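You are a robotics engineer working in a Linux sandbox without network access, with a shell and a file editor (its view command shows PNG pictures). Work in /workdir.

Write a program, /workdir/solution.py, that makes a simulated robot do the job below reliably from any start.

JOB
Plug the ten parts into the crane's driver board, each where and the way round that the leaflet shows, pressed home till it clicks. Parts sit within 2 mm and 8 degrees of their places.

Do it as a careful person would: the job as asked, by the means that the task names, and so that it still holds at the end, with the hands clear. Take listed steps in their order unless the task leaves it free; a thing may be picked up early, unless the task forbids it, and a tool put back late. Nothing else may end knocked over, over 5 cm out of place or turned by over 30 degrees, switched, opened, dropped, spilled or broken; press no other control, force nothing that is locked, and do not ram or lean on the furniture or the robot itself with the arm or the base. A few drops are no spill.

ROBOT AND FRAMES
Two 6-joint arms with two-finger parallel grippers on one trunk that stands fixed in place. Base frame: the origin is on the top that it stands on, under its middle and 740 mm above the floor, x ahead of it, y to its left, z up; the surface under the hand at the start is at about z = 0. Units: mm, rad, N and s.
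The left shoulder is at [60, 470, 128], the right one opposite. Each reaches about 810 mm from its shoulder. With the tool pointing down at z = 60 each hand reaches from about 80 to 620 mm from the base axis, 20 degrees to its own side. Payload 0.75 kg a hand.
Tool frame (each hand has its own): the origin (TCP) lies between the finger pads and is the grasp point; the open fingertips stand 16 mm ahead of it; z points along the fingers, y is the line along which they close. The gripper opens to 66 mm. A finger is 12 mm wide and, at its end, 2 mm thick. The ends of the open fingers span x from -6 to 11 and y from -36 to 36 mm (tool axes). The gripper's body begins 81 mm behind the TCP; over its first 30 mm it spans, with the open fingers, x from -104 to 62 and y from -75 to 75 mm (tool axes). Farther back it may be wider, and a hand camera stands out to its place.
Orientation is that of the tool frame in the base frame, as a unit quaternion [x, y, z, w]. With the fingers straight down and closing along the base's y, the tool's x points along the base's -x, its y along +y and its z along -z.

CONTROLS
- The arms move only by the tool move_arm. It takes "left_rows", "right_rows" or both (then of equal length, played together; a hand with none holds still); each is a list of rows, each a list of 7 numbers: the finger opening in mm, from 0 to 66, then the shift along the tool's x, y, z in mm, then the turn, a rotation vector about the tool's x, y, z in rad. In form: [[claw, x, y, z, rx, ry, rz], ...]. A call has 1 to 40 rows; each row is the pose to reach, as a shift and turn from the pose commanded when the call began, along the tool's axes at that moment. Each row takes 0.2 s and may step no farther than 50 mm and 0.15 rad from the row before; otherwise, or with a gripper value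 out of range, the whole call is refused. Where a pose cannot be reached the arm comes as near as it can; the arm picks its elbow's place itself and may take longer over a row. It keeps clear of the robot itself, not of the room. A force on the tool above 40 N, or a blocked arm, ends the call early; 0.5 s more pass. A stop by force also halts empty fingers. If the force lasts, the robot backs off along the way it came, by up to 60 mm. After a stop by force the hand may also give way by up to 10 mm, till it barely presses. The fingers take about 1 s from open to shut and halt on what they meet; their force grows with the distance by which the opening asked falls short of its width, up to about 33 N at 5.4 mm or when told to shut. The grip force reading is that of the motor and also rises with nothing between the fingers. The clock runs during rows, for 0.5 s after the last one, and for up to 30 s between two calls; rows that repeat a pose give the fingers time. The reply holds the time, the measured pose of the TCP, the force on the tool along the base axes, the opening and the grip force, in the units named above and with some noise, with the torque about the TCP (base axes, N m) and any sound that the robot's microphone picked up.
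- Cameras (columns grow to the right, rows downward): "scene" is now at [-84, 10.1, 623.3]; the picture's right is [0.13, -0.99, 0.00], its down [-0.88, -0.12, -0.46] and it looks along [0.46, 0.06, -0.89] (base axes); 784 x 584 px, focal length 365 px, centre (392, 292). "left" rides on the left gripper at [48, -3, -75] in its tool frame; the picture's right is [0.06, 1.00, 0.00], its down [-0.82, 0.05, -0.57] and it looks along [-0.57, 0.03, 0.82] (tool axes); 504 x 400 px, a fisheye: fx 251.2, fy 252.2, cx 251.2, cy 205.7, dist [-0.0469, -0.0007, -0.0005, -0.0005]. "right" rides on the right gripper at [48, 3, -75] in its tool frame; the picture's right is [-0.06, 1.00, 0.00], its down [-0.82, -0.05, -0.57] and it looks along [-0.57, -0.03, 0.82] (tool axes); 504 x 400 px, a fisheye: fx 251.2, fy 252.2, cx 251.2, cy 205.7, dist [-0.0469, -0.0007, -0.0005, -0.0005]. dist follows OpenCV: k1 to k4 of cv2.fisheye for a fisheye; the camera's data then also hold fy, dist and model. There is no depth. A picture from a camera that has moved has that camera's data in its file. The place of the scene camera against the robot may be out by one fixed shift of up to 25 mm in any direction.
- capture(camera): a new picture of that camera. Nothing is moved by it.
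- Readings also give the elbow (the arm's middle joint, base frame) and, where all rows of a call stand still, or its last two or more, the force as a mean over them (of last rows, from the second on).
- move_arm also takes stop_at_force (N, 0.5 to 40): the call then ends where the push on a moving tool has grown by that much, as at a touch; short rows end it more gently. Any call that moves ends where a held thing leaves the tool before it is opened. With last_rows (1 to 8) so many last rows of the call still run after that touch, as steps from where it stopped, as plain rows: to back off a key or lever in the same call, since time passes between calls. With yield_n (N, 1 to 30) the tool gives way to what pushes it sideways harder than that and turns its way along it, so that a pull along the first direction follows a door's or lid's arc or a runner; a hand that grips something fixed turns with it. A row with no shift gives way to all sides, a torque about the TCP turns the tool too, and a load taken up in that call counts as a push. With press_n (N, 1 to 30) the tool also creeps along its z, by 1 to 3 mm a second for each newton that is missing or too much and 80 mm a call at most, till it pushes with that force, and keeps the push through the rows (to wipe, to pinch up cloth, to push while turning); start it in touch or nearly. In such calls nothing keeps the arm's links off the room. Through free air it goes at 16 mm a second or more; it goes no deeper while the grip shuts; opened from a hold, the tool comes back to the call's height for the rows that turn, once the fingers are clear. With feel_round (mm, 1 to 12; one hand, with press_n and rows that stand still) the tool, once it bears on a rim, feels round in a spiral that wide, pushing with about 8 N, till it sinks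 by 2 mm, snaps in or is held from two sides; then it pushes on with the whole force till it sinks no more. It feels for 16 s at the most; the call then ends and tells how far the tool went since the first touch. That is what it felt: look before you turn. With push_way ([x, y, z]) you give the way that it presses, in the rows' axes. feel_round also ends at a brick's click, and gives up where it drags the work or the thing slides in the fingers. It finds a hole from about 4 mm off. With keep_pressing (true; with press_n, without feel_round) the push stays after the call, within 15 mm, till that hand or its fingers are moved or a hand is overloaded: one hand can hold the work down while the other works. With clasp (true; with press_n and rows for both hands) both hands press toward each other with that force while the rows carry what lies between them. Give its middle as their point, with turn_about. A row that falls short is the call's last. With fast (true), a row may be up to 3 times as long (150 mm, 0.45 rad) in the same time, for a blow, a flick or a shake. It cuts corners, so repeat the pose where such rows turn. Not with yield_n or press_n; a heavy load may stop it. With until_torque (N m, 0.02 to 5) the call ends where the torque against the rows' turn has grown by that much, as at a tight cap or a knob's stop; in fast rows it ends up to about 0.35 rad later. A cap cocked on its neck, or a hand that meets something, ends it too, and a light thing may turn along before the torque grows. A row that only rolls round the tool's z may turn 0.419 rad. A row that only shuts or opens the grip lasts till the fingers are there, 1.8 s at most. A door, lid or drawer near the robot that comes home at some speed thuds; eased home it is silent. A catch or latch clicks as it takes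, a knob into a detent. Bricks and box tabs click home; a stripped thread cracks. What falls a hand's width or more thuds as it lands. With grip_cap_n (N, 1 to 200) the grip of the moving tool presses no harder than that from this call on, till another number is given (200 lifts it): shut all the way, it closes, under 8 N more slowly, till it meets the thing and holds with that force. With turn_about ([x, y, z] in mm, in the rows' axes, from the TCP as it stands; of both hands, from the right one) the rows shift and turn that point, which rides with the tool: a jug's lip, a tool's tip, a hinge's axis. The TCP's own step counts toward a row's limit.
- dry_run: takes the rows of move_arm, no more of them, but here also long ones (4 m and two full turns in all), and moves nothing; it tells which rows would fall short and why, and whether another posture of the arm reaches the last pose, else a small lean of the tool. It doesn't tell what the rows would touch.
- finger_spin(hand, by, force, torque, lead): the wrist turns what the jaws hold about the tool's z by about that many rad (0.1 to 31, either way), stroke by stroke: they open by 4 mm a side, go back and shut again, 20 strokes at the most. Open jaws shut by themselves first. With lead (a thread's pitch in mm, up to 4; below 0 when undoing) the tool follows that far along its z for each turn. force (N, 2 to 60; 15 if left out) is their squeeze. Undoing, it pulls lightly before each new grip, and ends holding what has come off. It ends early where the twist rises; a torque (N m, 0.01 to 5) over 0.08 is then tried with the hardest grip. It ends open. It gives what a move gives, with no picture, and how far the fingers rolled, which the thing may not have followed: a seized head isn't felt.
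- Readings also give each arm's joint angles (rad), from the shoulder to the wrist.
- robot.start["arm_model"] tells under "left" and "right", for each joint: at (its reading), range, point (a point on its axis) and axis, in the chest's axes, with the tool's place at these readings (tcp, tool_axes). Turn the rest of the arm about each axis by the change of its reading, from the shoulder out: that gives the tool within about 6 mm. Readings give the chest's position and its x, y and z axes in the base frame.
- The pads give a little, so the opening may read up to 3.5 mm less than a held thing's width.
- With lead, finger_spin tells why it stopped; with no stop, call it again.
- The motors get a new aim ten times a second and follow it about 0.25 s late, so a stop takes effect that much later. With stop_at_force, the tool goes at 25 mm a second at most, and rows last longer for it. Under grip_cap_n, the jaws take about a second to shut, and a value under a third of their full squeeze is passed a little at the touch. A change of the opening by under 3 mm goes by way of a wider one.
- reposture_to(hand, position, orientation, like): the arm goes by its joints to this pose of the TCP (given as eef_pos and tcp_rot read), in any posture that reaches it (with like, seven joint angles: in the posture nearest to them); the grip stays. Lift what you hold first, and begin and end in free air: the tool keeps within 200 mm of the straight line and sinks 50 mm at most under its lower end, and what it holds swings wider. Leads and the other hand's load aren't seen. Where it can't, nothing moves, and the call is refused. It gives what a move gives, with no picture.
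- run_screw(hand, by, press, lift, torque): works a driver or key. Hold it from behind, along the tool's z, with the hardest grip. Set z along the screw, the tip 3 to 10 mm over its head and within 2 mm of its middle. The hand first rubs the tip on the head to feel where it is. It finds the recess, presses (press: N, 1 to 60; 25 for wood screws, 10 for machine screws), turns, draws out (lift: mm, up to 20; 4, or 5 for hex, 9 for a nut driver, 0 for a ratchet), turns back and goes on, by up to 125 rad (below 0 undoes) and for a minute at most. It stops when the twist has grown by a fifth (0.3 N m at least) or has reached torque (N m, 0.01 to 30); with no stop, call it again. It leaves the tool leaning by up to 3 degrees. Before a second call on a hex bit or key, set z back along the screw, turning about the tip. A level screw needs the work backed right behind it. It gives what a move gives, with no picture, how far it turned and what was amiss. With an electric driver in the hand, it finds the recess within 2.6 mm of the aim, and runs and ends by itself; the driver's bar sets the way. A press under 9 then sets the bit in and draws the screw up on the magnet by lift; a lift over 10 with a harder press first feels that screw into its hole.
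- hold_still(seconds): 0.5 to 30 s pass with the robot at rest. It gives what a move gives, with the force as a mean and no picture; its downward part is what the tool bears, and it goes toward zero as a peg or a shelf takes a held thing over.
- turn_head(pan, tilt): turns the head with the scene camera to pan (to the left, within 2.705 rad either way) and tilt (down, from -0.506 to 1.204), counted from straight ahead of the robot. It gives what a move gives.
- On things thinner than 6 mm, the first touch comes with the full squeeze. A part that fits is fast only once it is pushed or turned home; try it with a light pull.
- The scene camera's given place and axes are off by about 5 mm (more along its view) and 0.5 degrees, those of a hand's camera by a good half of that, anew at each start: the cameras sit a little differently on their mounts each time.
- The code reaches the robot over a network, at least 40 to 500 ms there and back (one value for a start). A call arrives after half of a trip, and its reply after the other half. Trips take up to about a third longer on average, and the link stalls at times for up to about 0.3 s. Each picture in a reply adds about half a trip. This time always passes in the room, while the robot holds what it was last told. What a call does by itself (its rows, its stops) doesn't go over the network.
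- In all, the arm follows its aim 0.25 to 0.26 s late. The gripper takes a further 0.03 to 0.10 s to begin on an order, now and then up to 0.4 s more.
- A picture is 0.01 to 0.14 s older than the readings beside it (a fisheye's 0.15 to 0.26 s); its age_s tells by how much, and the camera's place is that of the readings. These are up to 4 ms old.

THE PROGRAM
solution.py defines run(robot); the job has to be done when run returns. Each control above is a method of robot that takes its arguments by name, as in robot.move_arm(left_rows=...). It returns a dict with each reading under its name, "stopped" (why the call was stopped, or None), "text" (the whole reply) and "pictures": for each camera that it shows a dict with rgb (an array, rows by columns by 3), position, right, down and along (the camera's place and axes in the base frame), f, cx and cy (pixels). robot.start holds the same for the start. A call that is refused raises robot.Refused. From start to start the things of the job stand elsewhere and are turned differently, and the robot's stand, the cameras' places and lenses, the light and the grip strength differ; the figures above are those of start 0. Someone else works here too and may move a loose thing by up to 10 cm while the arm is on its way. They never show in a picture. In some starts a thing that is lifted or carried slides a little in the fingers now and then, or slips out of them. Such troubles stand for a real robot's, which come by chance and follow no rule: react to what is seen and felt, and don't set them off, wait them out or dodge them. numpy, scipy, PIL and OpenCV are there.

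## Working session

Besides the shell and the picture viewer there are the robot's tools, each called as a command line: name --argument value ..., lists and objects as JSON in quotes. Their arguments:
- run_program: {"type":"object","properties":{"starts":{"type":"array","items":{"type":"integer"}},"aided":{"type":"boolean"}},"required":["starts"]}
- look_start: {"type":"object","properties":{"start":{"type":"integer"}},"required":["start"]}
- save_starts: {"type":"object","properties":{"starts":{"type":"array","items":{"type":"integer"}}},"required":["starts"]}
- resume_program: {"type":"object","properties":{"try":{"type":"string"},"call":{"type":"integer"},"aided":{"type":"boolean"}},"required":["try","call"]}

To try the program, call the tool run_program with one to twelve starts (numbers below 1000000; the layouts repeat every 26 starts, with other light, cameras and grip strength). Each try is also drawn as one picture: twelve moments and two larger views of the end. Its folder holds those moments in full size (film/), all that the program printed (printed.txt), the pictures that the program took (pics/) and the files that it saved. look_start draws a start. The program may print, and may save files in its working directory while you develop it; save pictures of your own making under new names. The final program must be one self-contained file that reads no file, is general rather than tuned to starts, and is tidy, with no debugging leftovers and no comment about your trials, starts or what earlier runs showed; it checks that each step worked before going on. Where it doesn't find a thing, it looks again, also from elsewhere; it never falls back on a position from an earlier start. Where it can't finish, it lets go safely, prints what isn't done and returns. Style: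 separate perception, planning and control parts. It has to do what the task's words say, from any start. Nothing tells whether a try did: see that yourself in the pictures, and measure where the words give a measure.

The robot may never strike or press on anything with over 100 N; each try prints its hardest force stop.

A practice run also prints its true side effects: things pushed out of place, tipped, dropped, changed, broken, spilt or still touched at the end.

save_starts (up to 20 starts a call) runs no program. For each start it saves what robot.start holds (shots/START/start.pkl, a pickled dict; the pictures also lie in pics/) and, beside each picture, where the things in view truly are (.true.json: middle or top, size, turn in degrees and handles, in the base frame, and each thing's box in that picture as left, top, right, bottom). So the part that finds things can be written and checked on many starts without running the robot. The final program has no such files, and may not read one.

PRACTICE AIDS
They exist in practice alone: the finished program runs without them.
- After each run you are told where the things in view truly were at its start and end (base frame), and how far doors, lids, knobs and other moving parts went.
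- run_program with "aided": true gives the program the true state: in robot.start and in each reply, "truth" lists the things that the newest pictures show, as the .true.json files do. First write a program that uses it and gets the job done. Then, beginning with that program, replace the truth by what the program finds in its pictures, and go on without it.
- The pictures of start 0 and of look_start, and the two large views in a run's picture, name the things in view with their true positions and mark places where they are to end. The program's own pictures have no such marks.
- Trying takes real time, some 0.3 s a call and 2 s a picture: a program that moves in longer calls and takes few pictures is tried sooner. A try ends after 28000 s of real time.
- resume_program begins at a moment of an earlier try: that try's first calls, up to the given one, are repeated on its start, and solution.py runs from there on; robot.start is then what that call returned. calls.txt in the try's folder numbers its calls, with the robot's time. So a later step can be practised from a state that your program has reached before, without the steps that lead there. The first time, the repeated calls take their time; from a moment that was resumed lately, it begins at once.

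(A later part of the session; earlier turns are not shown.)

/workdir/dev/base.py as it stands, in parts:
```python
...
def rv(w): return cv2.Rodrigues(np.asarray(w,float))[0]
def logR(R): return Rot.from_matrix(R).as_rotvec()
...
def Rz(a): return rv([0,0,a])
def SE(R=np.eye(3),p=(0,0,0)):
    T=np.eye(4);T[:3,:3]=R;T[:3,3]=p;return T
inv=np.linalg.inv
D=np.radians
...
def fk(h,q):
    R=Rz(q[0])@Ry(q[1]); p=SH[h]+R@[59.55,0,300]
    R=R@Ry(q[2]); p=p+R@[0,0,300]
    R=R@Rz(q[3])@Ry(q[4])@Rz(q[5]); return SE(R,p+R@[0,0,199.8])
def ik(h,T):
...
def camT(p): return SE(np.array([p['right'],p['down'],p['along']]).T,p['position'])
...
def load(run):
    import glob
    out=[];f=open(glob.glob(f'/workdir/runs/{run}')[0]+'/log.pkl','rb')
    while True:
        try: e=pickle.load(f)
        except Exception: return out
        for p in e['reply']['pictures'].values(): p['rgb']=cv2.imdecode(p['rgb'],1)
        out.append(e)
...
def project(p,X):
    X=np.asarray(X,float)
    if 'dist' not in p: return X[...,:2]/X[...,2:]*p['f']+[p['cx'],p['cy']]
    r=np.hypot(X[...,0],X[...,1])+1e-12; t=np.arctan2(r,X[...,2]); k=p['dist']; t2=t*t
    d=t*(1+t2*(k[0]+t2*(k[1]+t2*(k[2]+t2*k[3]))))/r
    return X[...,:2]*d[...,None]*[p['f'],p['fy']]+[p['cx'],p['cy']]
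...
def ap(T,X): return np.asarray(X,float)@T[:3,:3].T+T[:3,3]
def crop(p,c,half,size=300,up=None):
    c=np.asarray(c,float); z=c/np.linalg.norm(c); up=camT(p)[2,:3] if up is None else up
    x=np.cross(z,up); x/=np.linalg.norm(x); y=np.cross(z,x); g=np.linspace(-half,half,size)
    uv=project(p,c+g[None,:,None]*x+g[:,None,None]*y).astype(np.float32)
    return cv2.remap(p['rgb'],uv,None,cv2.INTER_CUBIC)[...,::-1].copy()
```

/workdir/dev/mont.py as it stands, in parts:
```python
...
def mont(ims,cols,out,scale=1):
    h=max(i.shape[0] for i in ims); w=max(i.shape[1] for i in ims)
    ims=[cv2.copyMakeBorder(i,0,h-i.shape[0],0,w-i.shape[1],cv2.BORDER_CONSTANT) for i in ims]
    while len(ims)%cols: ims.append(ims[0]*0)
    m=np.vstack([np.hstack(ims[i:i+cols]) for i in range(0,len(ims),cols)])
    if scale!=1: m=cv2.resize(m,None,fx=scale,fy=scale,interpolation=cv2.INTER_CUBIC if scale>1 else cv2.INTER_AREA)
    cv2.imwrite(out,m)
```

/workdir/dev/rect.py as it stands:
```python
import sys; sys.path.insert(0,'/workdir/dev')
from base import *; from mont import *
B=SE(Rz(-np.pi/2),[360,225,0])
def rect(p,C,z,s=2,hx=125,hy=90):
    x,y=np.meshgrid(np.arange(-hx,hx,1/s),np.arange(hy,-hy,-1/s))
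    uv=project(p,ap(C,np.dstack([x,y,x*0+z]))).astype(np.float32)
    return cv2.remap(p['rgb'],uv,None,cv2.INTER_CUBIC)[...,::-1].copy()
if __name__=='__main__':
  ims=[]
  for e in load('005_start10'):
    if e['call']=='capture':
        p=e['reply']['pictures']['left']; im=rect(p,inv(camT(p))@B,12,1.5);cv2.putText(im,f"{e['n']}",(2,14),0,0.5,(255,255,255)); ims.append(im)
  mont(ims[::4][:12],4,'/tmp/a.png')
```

View /tmp/a.png

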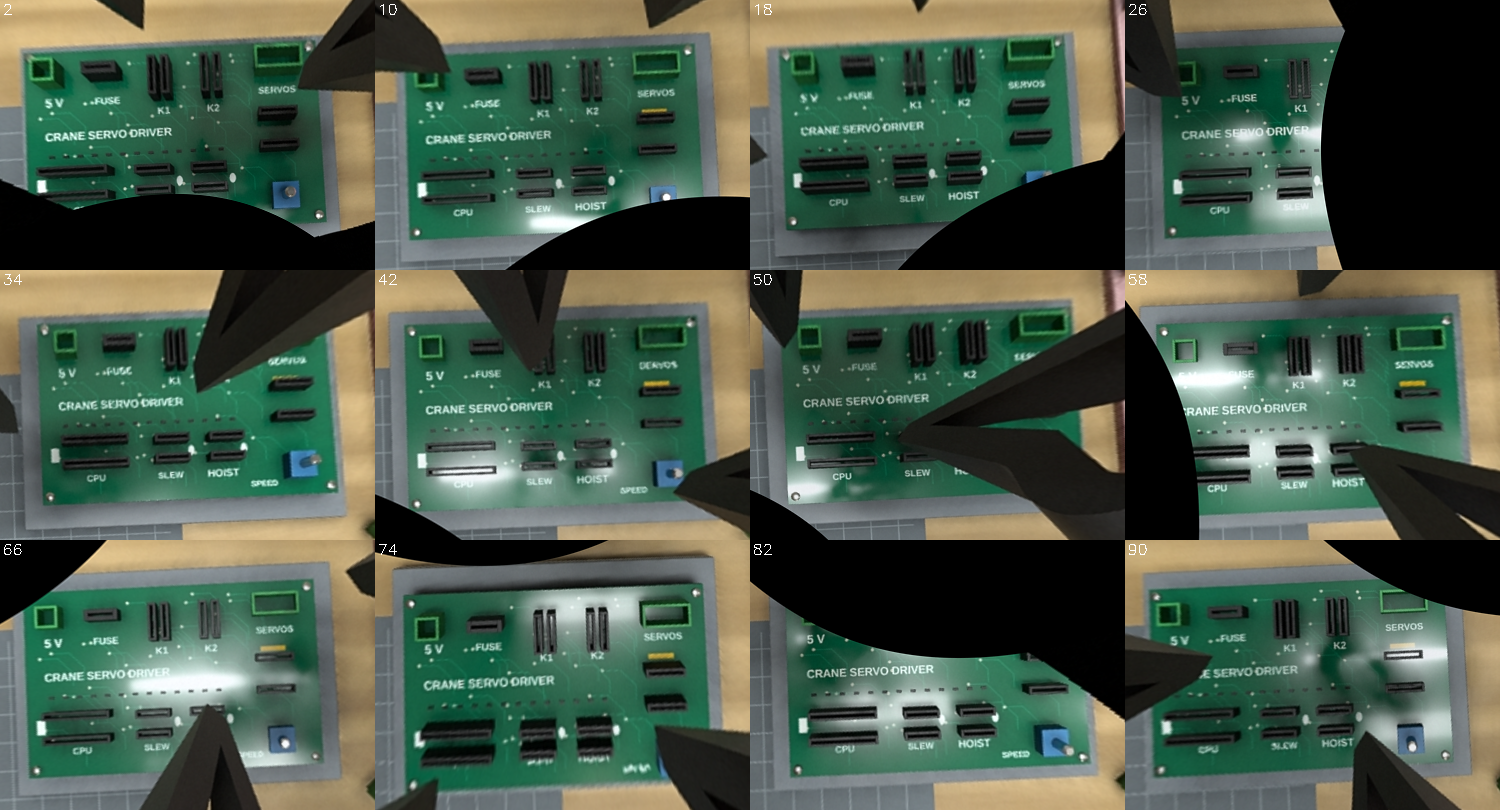

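```bash
cd /workdir; cat > dev/ba_board.py <<'E'
import sys; sys.path.insert(0,'/workdir/dev')
from rect import *
from scipy.optimize import least_squares
E=[e for e in load('005_start10') if e['call']=='capture']; P=[e['reply']['pictures']['left'] for e in E]
C=[inv(camT(p))@B for p in P]; Z=12; S=3
def dT(x): return SE(rv(x[3:6]),x[:3])
def feat(im):
    g=im.min(2).astype(np.float32); t=cv2.morphologyEx(cv2.GaussianBlur(g,(0,0),.8),cv2.MORPH_TOPHAT,cv2.getStructuringElement(2,(21,21))); return t
ref=[e['n'] for e in E].index(42)
im=rect(P[ref],C[ref],Z,S); M=feat(im)
# landmarks picked in the 1.5 px/mm view of 42
pts=[(57,110),(103,104),(117,104),(170,114),(220,111),(62,140),(85,140),(110,139),(138,138),(165,137),(275,95),(292,95),(86,216),(164,212),(216,209),(258,220),(47,190),(75,124),(52,122),(185,63),(128,200),(157,125),(240,55)]
Lm=np.array([(u/1.5-125,90-v/1.5) for u,v in pts])
def px(x): return (x[0]+125)*S,(90-x[1])*S
for it,rad in enumerate((14,4,3,2,2,2)):
    obs=[]
    for i,p in enumerate(P):
        F=feat(rect(p,C[i],Z,S))
        for j,x in enumerate(Lm):
            t=cv2.getRectSubPix(M,(20*S+1,8*S+1),px(x)); w=cv2.getRectSubPix(F,((20+2*rad)*S+1,(8+2*rad)*S+1),px(x))
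            r=cv2.matchTemplate(w,t,cv2.TM_CCOEFF_NORMED); _,m,_,(a,b)=cv2.minMaxLoc(r)
            if m<(0.6 if it<2 else 0.8) or min(a,b)==0 or max(a,b)==r.shape[0]-1: continue
            q=lambda l,c,h:0.5*(l-h)/(l-2*c+h)
            d=np.array([a+q(*r[b,a-1:a+2])-rad*S,-(b+q(*r[b-1:b+2,a])-rad*S)])/S
            obs.append((i,j,*project(p,ap(C[i],[*(x+d),Z]))))
    obs=np.array(obs); I=obs[:,0].astype(int);J=obs[:,1].astype(int); n=len(P)
    def res(x):
        Cs=np.array([C[i]@dT(x[6*i:6*i+6]) for i in range(n)]); L=Lm+x[6*n:].reshape(-1,2)
        X=np.einsum('nij,nj->ni',Cs[I][:,:3],np.c_[L[J],np.full(len(J),Z),np.ones(len(J))])
        return np.r_[(project(P[0],X)-obs[:,2:]).ravel(),x[6*n:]*0.01,x[:6*n]*np.tile([.003]*3+[.5]*3,n)]
    x=np.zeros(6*n+Lm.size)
    for k in range(12):
        r=res(x); Jm=np.array([(res(x+1e-5*v)-r)/1e-5 for v in np.eye(len(x))]).T if k%4==0 else Jm
        w=1/(1+(r/max(0.4,10*0.6**k))**2); x-=np.linalg.solve(Jm.T@(Jm*w[:,None]),Jm.T@(w*r))
    print(it,len(obs),np.median(abs(r[:2*len(obs)])),np.bincount(I).min())
    C=[C[i]@dT(x[6*i:6*i+6]) for i in range(n)]; Lm=Lm+x[6*n:].reshape(-1,2)
    im=np.median([rect(p,c,Z,S) for p,c in zip(P,C)],0).astype(np.uint8); M=feat(im)
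pickle.dump(C,open('dev/C10.pkl','wb'))
im=np.median([rect(p,c,Z,6) for p,c in zip(P,C)],0).astype(np.uint8)
cv2.imwrite('/tmp/a.png',im)
E
time python3 dev/ba_board.py
```

```text
0 891 0.059004303601199126 9
1 838 0.042781042485891874 9
2 757 0.03730214721636571 8
3 760 0.037059047154315294 8
4 763 0.03698668066505206 8
5 763 0.03662245351473814 8
real	0m55.853s
user	0m52.181s
sys	0m6.299s
```

View /tmp/a.png

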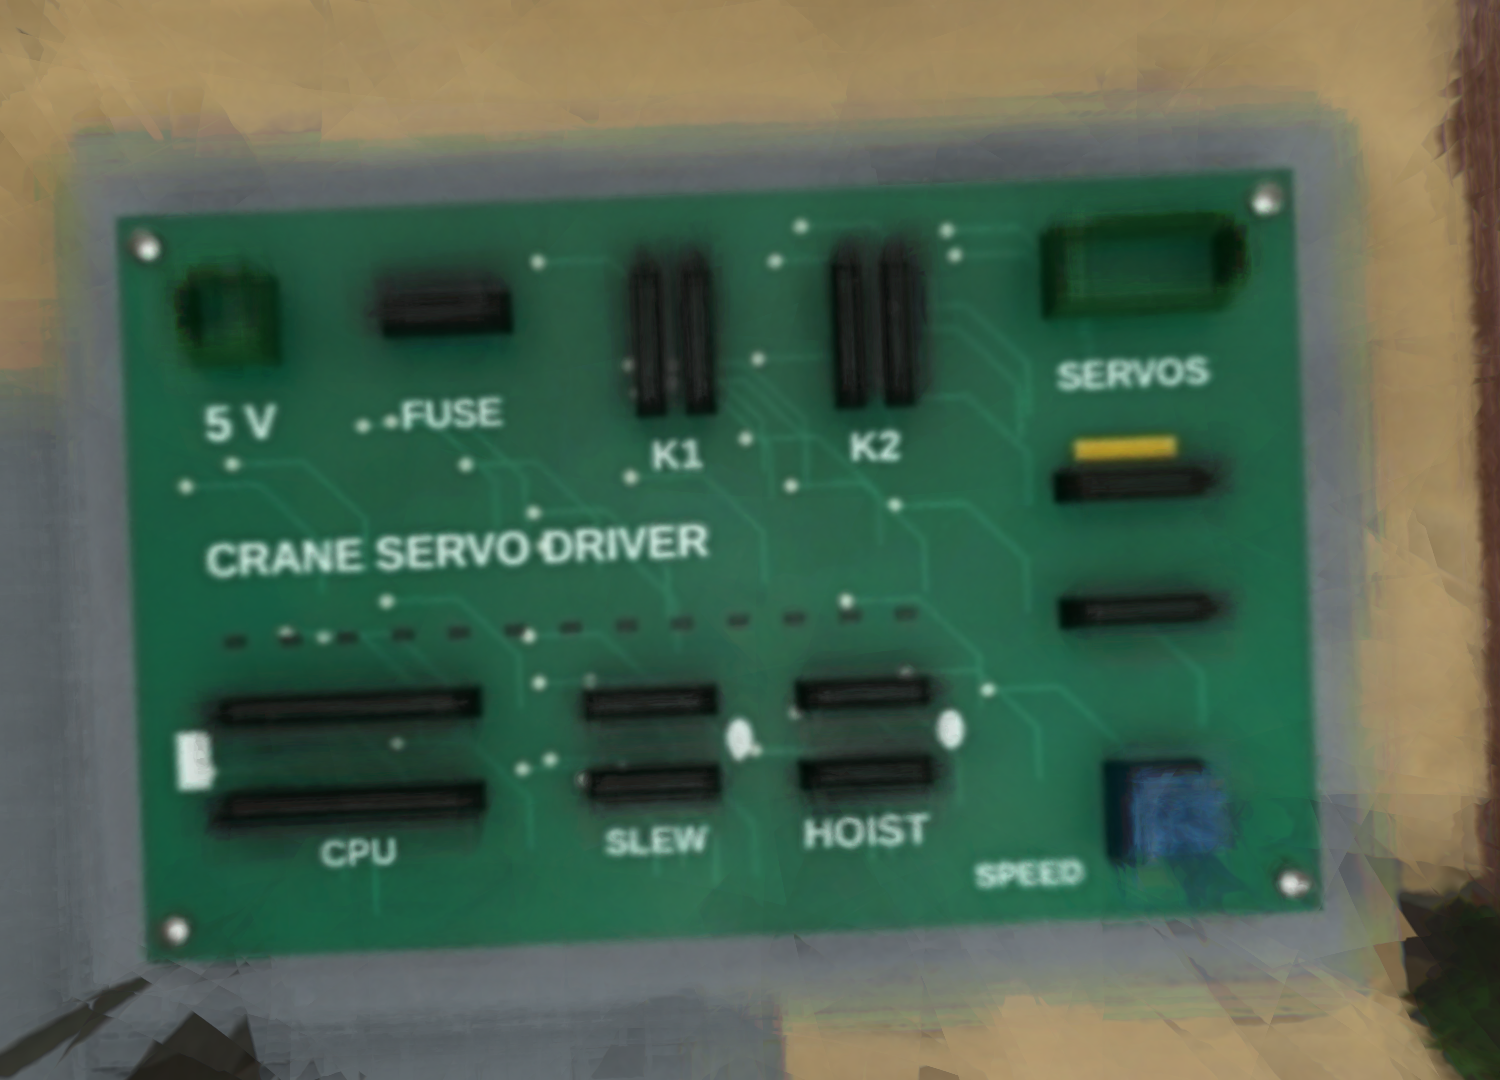

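```bash
cd /workdir; cat > /tmp/a.py <<'E'
import sys; sys.path.insert(0,'/workdir/dev')
from rect import *
from scipy.optimize import least_squares
E=[e for e in load('005_start10') if e['call']=='capture']; P=[e['reply']['pictures']['left'] for e in E]
C=pickle.load(open('dev/C10.pkl','rb'))
def samp(p,c,X):
    uv=project(p,ap(c,X)).astype(np.float32); return cv2.remap(p['rgb'].astype(np.float32),uv,None,cv2.INTER_CUBIC)
def rectfit(G,hx,hy,z,rad,fz):
    obs=[]
    for p,c in zip(P,C):
        c=c@G; eye=inv(c)[:3,3]
        for ax,s in ((0,1),(0,-1),(1,1),(1,-1)):
            h=(hx,hy)[ax]
            if eye[ax]*s>h-3: continue
            t=np.linspace(-.85,.85,15)*(hx,hy)[1-ax]; o=np.arange(-rad,rad,.05)
            X=np.zeros((len(t),len(o),3));X[...,2]=z;X[...,1-ax]=t[:,None];X[...,ax]=s*h+o
            v=samp(p,c,X); g=np.linalg.norm(v[:,16:]-v[:,:-16],axis=2)
            for k in range(len(t)):
                if g[k].max()>18 and v[k].max(1).min()>55: obs.append((ax,s,t[k],s*h+o[g[k].argmax()+8],eye[ax],eye[2]))
    ax,s,t,u,ea,ez=np.array(obs).T; ax=ax.astype(int)
    f=lambda x:(u+(ea-u)*x[5]/(ez-z))-(x[ax]+s*x[2+ax]+x[4]*t*(2*ax-1))
    r=least_squares(f,[0,0,hx,hy,0,0],loss='cauchy',f_scale=.2); print(r.x.round(4).tolist(),np.median(abs(r.fun)),len(obs)); return r.x
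G=SE(Rz(D(2.4)),[719.5/6-125,90-564/6,12])
for rad in (3,1.5):
    x=rectfit(G,98,62,0,rad,0); G=G@SE(Rz(x[4]),[x[0],x[1],0])
y=rectfit(G,113.5,77.4,-10,5,0);y=rectfit(G,y[2],y[3],-10+y[5],2,0)
s=95/x[2]; print(s,60/x[3],110/y[2],75/y[3])
C2=[]
for c in C:
    c=c@G; c[:3,3]*=s; C2.append(c)
pickle.dump(C2,open('dev/C10b.pkl','wb'))
def mos(z,x0,x1,y0,y1,S=8,sel=None):
    x,y=np.meshgrid(np.arange(x0,x1,1/S),np.arange(y1,y0,-1/S)); X=np.dstack([x,y,x*0+z])
    return np.median([samp(p,c,X) for p,c in zip(P,C2)],0)
for name,b in dict(servo=(50,90,35,55),v5=(-88,-66,35,55),cpu=(-85,-35,-40,-15),k1=(-12,5,22,55),fuse=(-55,-28,35,52),disp=(55,85,-15,20),pot=(60,84,-56,-32)).items():
    zs=np.arange(4,22,.5); sc=[np.mean(cv2.Laplacian(cv2.GaussianBlur(mos(z,*b,4),(0,0),1),-1)**2) for z in zs]
    print(name,zs[np.argsort(sc)[::-1][:4]])
E
time python3 /tmp/a.py
```

```text
[-0.071, 0.0014, 98.2542, 62.0419, -0.0002, -0.246] 0.15214507925913523 1654
[0.0031, 0.0066, 98.2606, 62.0478, 0.0001, -0.251] 0.15188681444229957 1662
[0.1756, 0.0799, 113.6057, 77.5922, -0.0007, -0.8528] 0.3131053466594267 1490
[0.1723, 0.0646, 113.5213, 77.495, -0.0004, 0.19] 0.23492466688009017 1380
0.9668163688852859 0.9669960059839018 0.9689808868470048 0.9678041928709366
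servo [7.  6.5 7.5 6. ]
v5 [6.5 7.  6.  7.5]
cpu [6.5 7.  6.  5.5]
k1 [7.  6.5 7.5 6. ]
fuse [7.  6.5 6.  7.5]
disp [6.5 7.  6.  7.5]
pot [ 6.   6.5  5.5 21.5]
real	0m15.742s
user	0m15.415s
sys	0m0.296s
```

```bash
cd /workdir; cat > dev/mos.py <<'E'
import sys; sys.path.insert(0,'/workdir/dev')
from rect import *
E=[e for e in load('005_start10') if e['call']=='capture']; P=[e['reply']['pictures']['left'] for e in E]
C=pickle.load(open('/workdir/dev/C10b.pkl','rb'))
def samp(p,c,X):
    uv=project(p,ap(c,X)).astype(np.float32); return cv2.remap(p['rgb'].astype(np.float32),uv,None,cv2.INTER_CUBIC)
def mos(z,x0,x1,y0,y1,S=8,n=45):
    x,y=np.meshgrid(np.arange(x0,x1+1e-6,1/S),np.arange(y1,y0-1e-6,-1/S)); X=np.dstack([x,y,x*0+z])
    c0=np.array([(x0+x1)/2,(y0+y1)/2,z]); d=np.array([inv(c)[:3,3]-c0 for c in C]); o=np.argsort(-d[:,2]/np.linalg.norm(d,axis=1))[:n]
    return np.median([samp(P[i],C[i],X) for i in o],0)
def grid(im,x0,y1,S):
    im=(np.clip(im/255,0,1)**0.6*300).clip(0,255).astype(np.uint8)[...,::-1].copy()
    for x in range(int(x0),int(x0+im.shape[1]/S)+1):
        cv2.line(im,(int((x-x0)*S),0),(int((x-x0)*S),10 if x%5==0 else 4),(255,255,255))
        if x%5==0: cv2.putText(im,str(x),(int((x-x0)*S)-10,22),0,.4,(255,255,255))
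    for y in range(int(y1-im.shape[0]/S),int(y1)):
        cv2.line(im,(0,int((y1-y)*S)),(10 if y%5==0 else 4,int((y1-y)*S)),(255,255,255))
        if y%5==0: cv2.putText(im,str(y),(12,int((y1-y)*S)+4),0,.4,(255,255,255))
    return im
if __name__=='__main__':
    ims=[]
    for z,cx,cy in ((6.8,70,44),(6.8,-77,44),(6.8,-41,44),(6.8,-4,38),(6.8,28,38),(6.8,70,2),(6.8,-60,-28),(6.8,-12,-28),(6.8,24,-28),(6,72,-44),(20.7,72,-44)):
        ims.append(grid(mos(z,cx-25,cx+25,cy-17,cy+17,10,19),cx-25,cy+17,10))
    mont(ims,3,'/tmp/a.png')
E
python3 dev/mos.py
```

```text
(no output)
```

View /tmp/a.png

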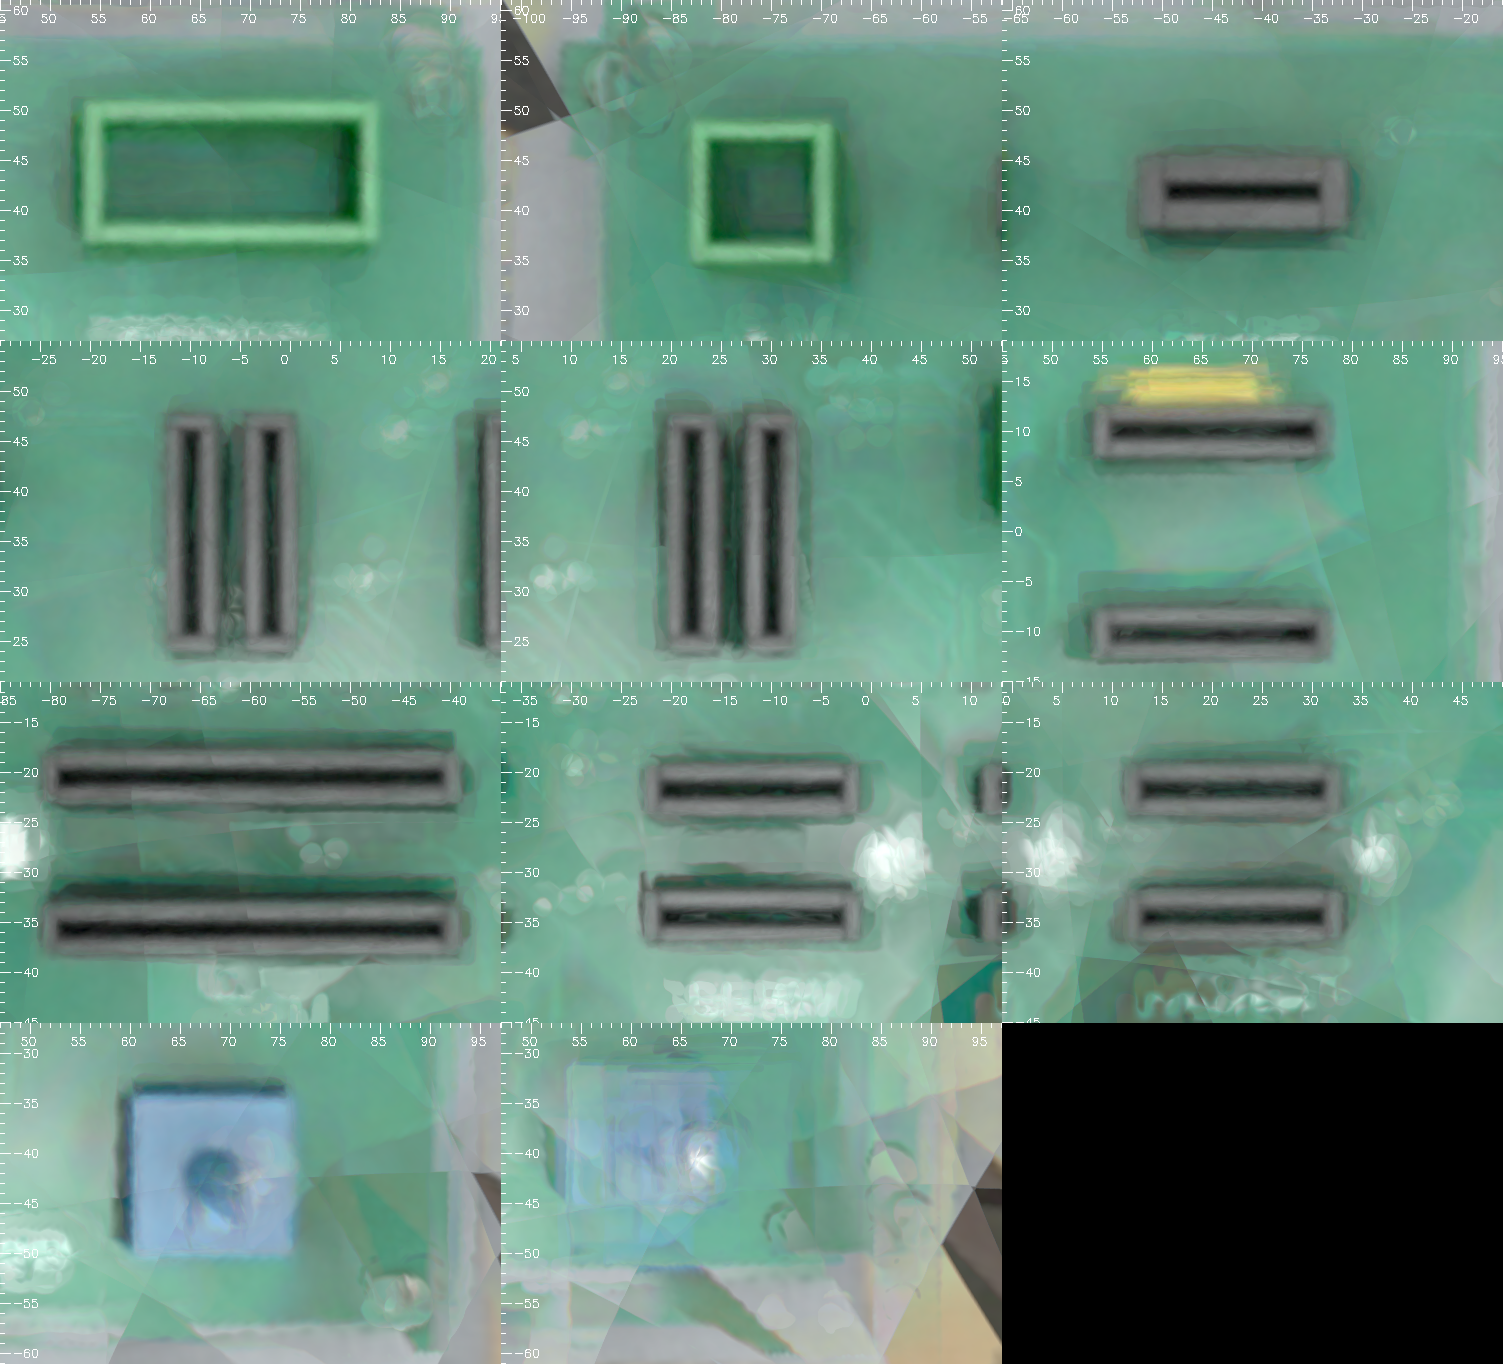

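```bash
cd /workdir
cat > /tmp/a.py <<'E'
import sys; sys.path.insert(0,'/workdir/dev')
from mos import *
from scipy.optimize import least_squares
W=[SE(Rz(-np.pi/2),[360,225,14])@inv(c) for c in C]
X=[inv(e['note']['meas'])@camT(p) for e,p in zip(E,P)]
print('cam in tool',np.mean([x[:3,3] for x in X],0),np.std([x[:3,3] for x in X],0),np.degrees(np.std([logR(x[:3,:3]@X[0][:3,:3].T) for x in X],0)))
X0=SE(Rot.from_matrix([x[:3,:3] for x in X]).mean().as_matrix(),np.mean([x[:3,3] for x in X],0))
Tm=[camT(p)@inv(X0) for p in P]
print('tcp diff',np.std([t[:3,3]-e['note']['meas'][:3,3] for t,e in zip(Tm,E)],0))
Q=np.array([ik('left',t) for t in Tm]); Qc=np.array([ik('left',e['note']['cmd']) for e in E])
print('q vs joints',1e3*np.mean(Q-[e['note']['q'] for e in E],0),1e3*np.std(Q-[e['note']['q'] for e in E],0))
print('cmd-q',1e3*(Qc-Q).min(0),1e3*(Qc-Q).max(0))
def grav(q):
    z=lambda q:fk('left',q)@[0,0,-100,1]
    return np.array([(z(q+1e-4*v)[2]-z(q)[2])/1e-4 for v in np.eye(6)])/300
G=np.array([grav(q) for q in Q])
def model(x,i):
    q=Q[i]+x[:6]+x[12:18]*G[i]+x[18:24]*np.tanh((Qc[i]-Q[i])/.004)+x[24:30]*(Q[i]-Q.mean(0))+x[36:42]*np.sin(Q[i])+x[42:48]*np.cos(Q[i])
    return SE(rv(x[33:36]),x[30:33]*100)@fk('left',q)@SE(rv(x[9:12]),x[6:9]*100)@X0
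def res(x):
    o=[]
    for i in range(len(P)):
        d=X0@inv(W[i])@model(x,i)@inv(X0); R=(W[i]@inv(X0))[:3,:3]; o.append(np.r_[R@d[:3,3],100*R@logR(d[:3,:3])])
    return np.array(o)
r=res(np.zeros(48)); print('raw',r.mean(0),r.std(0))
for name,idx in dict(off=range(6),cam=range(12),grav=range(18),back=range(24),gain=[*range(18),*range(24,30)],base=[*range(18),*range(30,36)],harm=[*range(18),*range(36,48)],all=range(48)).items():
    idx=list(idx)
    def full(y): x=np.zeros(48);x[idx]=y;return x
    s=least_squares(lambda y:np.r_[res(full(y)).ravel(),y*10],np.zeros(len(idx)))
    print(name,res(full(s.x)).std(0)); print('   ',(s.x*1e3).round(0).reshape(-1,6).tolist())
E
time python3 /tmp/a.py
```

```text
cam in tool [ 47.55  -2.91 -75.74] [0.37 0.4  0.19] [0.06 0.07 0.05]
tcp diff [0.18 0.13 0.17]
q vs joints [-1.54 -0.22  0.26  1.33 -0.49 -2.78] [0.68 0.79 0.77 1.24 1.02 1.27]
cmd-q [ -9.07 -27.99 -15.9   -4.13 -12.76  -7.86] [ 9.61 19.38 17.36  9.38 11.28 13.18]
raw [0.53 4.08 3.31 0.39 3.17 4.39] [1.84 2.4  1.52 0.61 0.81 0.58]
off [2.04 1.77 0.65 0.21 0.28 0.33]
    [[-16.0, -4.0, 18.0, 19.0, -40.0, 19.0]]
cam [0.34 0.71 0.35 0.23 0.26 0.39]
    [[-16.0, -6.0, 21.0, 19.0, -43.0, 9.0], [-26.0, 3.0, 5.0, -1.0, -1.0, 9.0]]
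grav [0.29 0.64 0.33 0.35 0.28 0.21]
    [[-17.0, -15.0, 20.0, 19.0, -40.0, 10.0], [-26.0, 3.0, 16.0, -1.0, -1.0, 10.0], [-0.0, -5.0, 1.0, -48.0, -10.0, 0.0]]
back [0.31 0.62 0.3  0.35 0.27 0.21]
    [[-17.0, -12.0, 23.0, 19.0, -40.0, 10.0], [-26.0, 3.0, 15.0, -1.0, -1.0, 10.0], [0.0, -4.0, 4.0, -46.0, -14.0, 0.0], [0.0, 0.0, -0.0, -0.0, 0.0, 1.0]]
gain [0.4  0.45 0.3  0.33 0.27 0.22]
    [[-17.0, 11.0, 1.0, 19.0, -37.0, 10.0], [-26.0, 3.0, 25.0, -1.0, -1.0, 10.0], [-0.0, 16.0, -19.0, -32.0, -5.0, -0.0], [7.0, 18.0, -2.0, -4.0, -2.0, -0.0]]
base [0.25 0.2  0.21 0.15 0.22 0.11]
    [[-19.0, 3.0, -10.0, 20.0, -27.0, 15.0], [-27.0, 3.0, -2.0, 1.0, -0.0, 15.0], [-0.0, 2.0, -6.0, -9.0, -3.0, -0.0], [-8.0, -11.0, -41.0, -0.0, 3.0, 13.0]]
harm [0.37 0.41 0.27 0.33 0.29 0.23]
    [[-27.0, -16.0, 12.0, 22.0, -26.0, 10.0], [-25.0, 4.0, 24.0, -1.0, -1.0, 10.0], [0.0, 18.0, -19.0, -29.0, 2.0, -0.0], [-1.0, 26.0, -11.0, -5.0, -13.0, 0.0], [13.0, 27.0, 6.0, -3.0, -1.0, -0.0]]
all [0.22 0.18 0.17 0.13 0.21 0.1 ]
    [[-24.0, 10.0, -19.0, 17.0, -26.0, 15.0], [-27.0, 3.0, -1.0, 1.0, -0.0, 15.0], [-0.0, 12.0, -15.0, -12.0, 10.0, 0.0], [0.0, 0.0, -0.0, -0.0, 0.0, 0.0], [-2.0, 3.0, -0.0, 2.0, -5.0, -1.0], [-9.0, -4.0, -33.0, 0.0, 3.0, 14.0], [-3.0, 5.0, -3.0, -1.0, -1.0, 1.0], [2.0, 9.0, -1.0, 4.0, -5.0, -0.0]]
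real	0m10.166s
user	0m10.601s
sys	0m0.054s
```

```bash
cd /workdir; mkdir -p src; cat > /tmp/a.py <<'E'
import sys; sys.path.insert(0,'/workdir/dev')
from mos import *
import zlib,base64,lzma
S=4
x,y=np.meshgrid(np.arange(-95,95.01,1/S),np.arange(60,-60.01,-1/S)); X=np.dstack([x,y,x*0])
V=np.array([samp(p,c,X).min(2) for p,c in zip(P,C)])
V=np.array([cv2.morphologyEx(cv2.GaussianBlur(v,(0,0),.6),cv2.MORPH_TOPHAT,np.ones((27,27),np.uint8)) for v in V])
V.sort(0); t=V[-16:-3].mean(0)
mx=cv2.dilate(t,np.ones((13,13)))
m=(t>0.6*mx)&(mx>75)
n,lab,st,cen=cv2.connectedComponentsWithStats(m.astype(np.uint8))
words=[(-82,-68,21,29),(-49.6,-31,21,28),(-10,0,13,20),(22,32,13,20),(56,83,23,30),(-83,1,0,7),(-66,-52,-47,-40),(-20,-1,-47,-40),(11,34,-47,-40),(39,58,-56,-48)]
keep=np.zeros_like(m);dots=[]
for i in range(1,n):
    cx,cy=cen[i][0]/S-95,60-cen[i][1]/S
    if any(a<cx<b and c<cy<d for a,b,c,d in words) and st[i,4]>10: keep|=lab==i
    elif 30<st[i,4]<75 and abs(st[i,2]-st[i,3])<2:
        w=cv2.dilate((lab==i).astype(np.uint8),np.ones((5,5)))*np.maximum(t-0.35*t[lab==i].max(),0)
        dots.append((round(float((w*x).sum()/w.sum()),2),round(float((w*y).sum()/w.sum()),2)))
print(dots,len(dots))
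b=base64.b85encode(zlib.compress(np.packbits(keep).tobytes(),9)); print(len(b),keep.shape)
open('dev/print.b64','w').write(base64.b64encode(zlib.compress(np.packbits(keep).tobytes(),9)).decode())
im=np.dstack([t,t,keep*255]).clip(0,255).astype(np.uint8)
for d in dots: cv2.circle(im,(int((d[0]+95)*S),int((60-d[1])*S)),8,(0,255,0))
cv2.imwrite('/tmp/a.png',im)
n,lab,st,cen=cv2.connectedComponentsWithStats(cv2.dilate(keep.astype(np.uint8),np.ones((1,15))))
print([(s[0]/S-95+1.75,(s[0]+s[2])/S-95-1.75,60-(s[1]+s[3]/2)/S,s[3]/S) for s in st[1:].tolist()])
E
python3 /tmp/a.py
```

```text
[(15.39, 53.87), (38.84, 52.27), (-27.2, 49.92), (11.01, 48.49), (39.97, 48.22), (-13.32, 32.73), (7.55, 32.83), (-51.81, 25.21), (-56.47, 24.7), (5.08, 20.08), (-77.78, 19.46), (-40.18, 17.8), (-85.37, 16.14), (-13.7, 14.65), (12.06, 12.18), (-29.6, 9.57), (28.65, 8.43), (-53.85, -3.72), (20.18, -6.76), (-70.23, -7.94), (-31.15, -10.21), (-29.81, -17.83), (42.37, -21.97), (11.09, -24.57), (-53.08, -26.69), (-28.58, -30.27), (-33.08, -31.63)] 27
2329 (481, 761)
[(56.0, 80.25, 27.875, 4.25), (-81.5, -70.5, 25.875, 5.75), (-50.0, -34.0, 26.0, 4.5), (22.25, 30.0, 17.875, 4.75), (-9.75, -2.25, 17.75, 4.5), (-82.25, -1.75, 3.875, 5.25), (12.25, 31.75, -44.0, 5.0), (-66.0, -54.0, -44.125, 4.25), (-19.75, -4.0, -44.125, 4.25), (39.5, 56.5, -52.0, 4.0)]
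```

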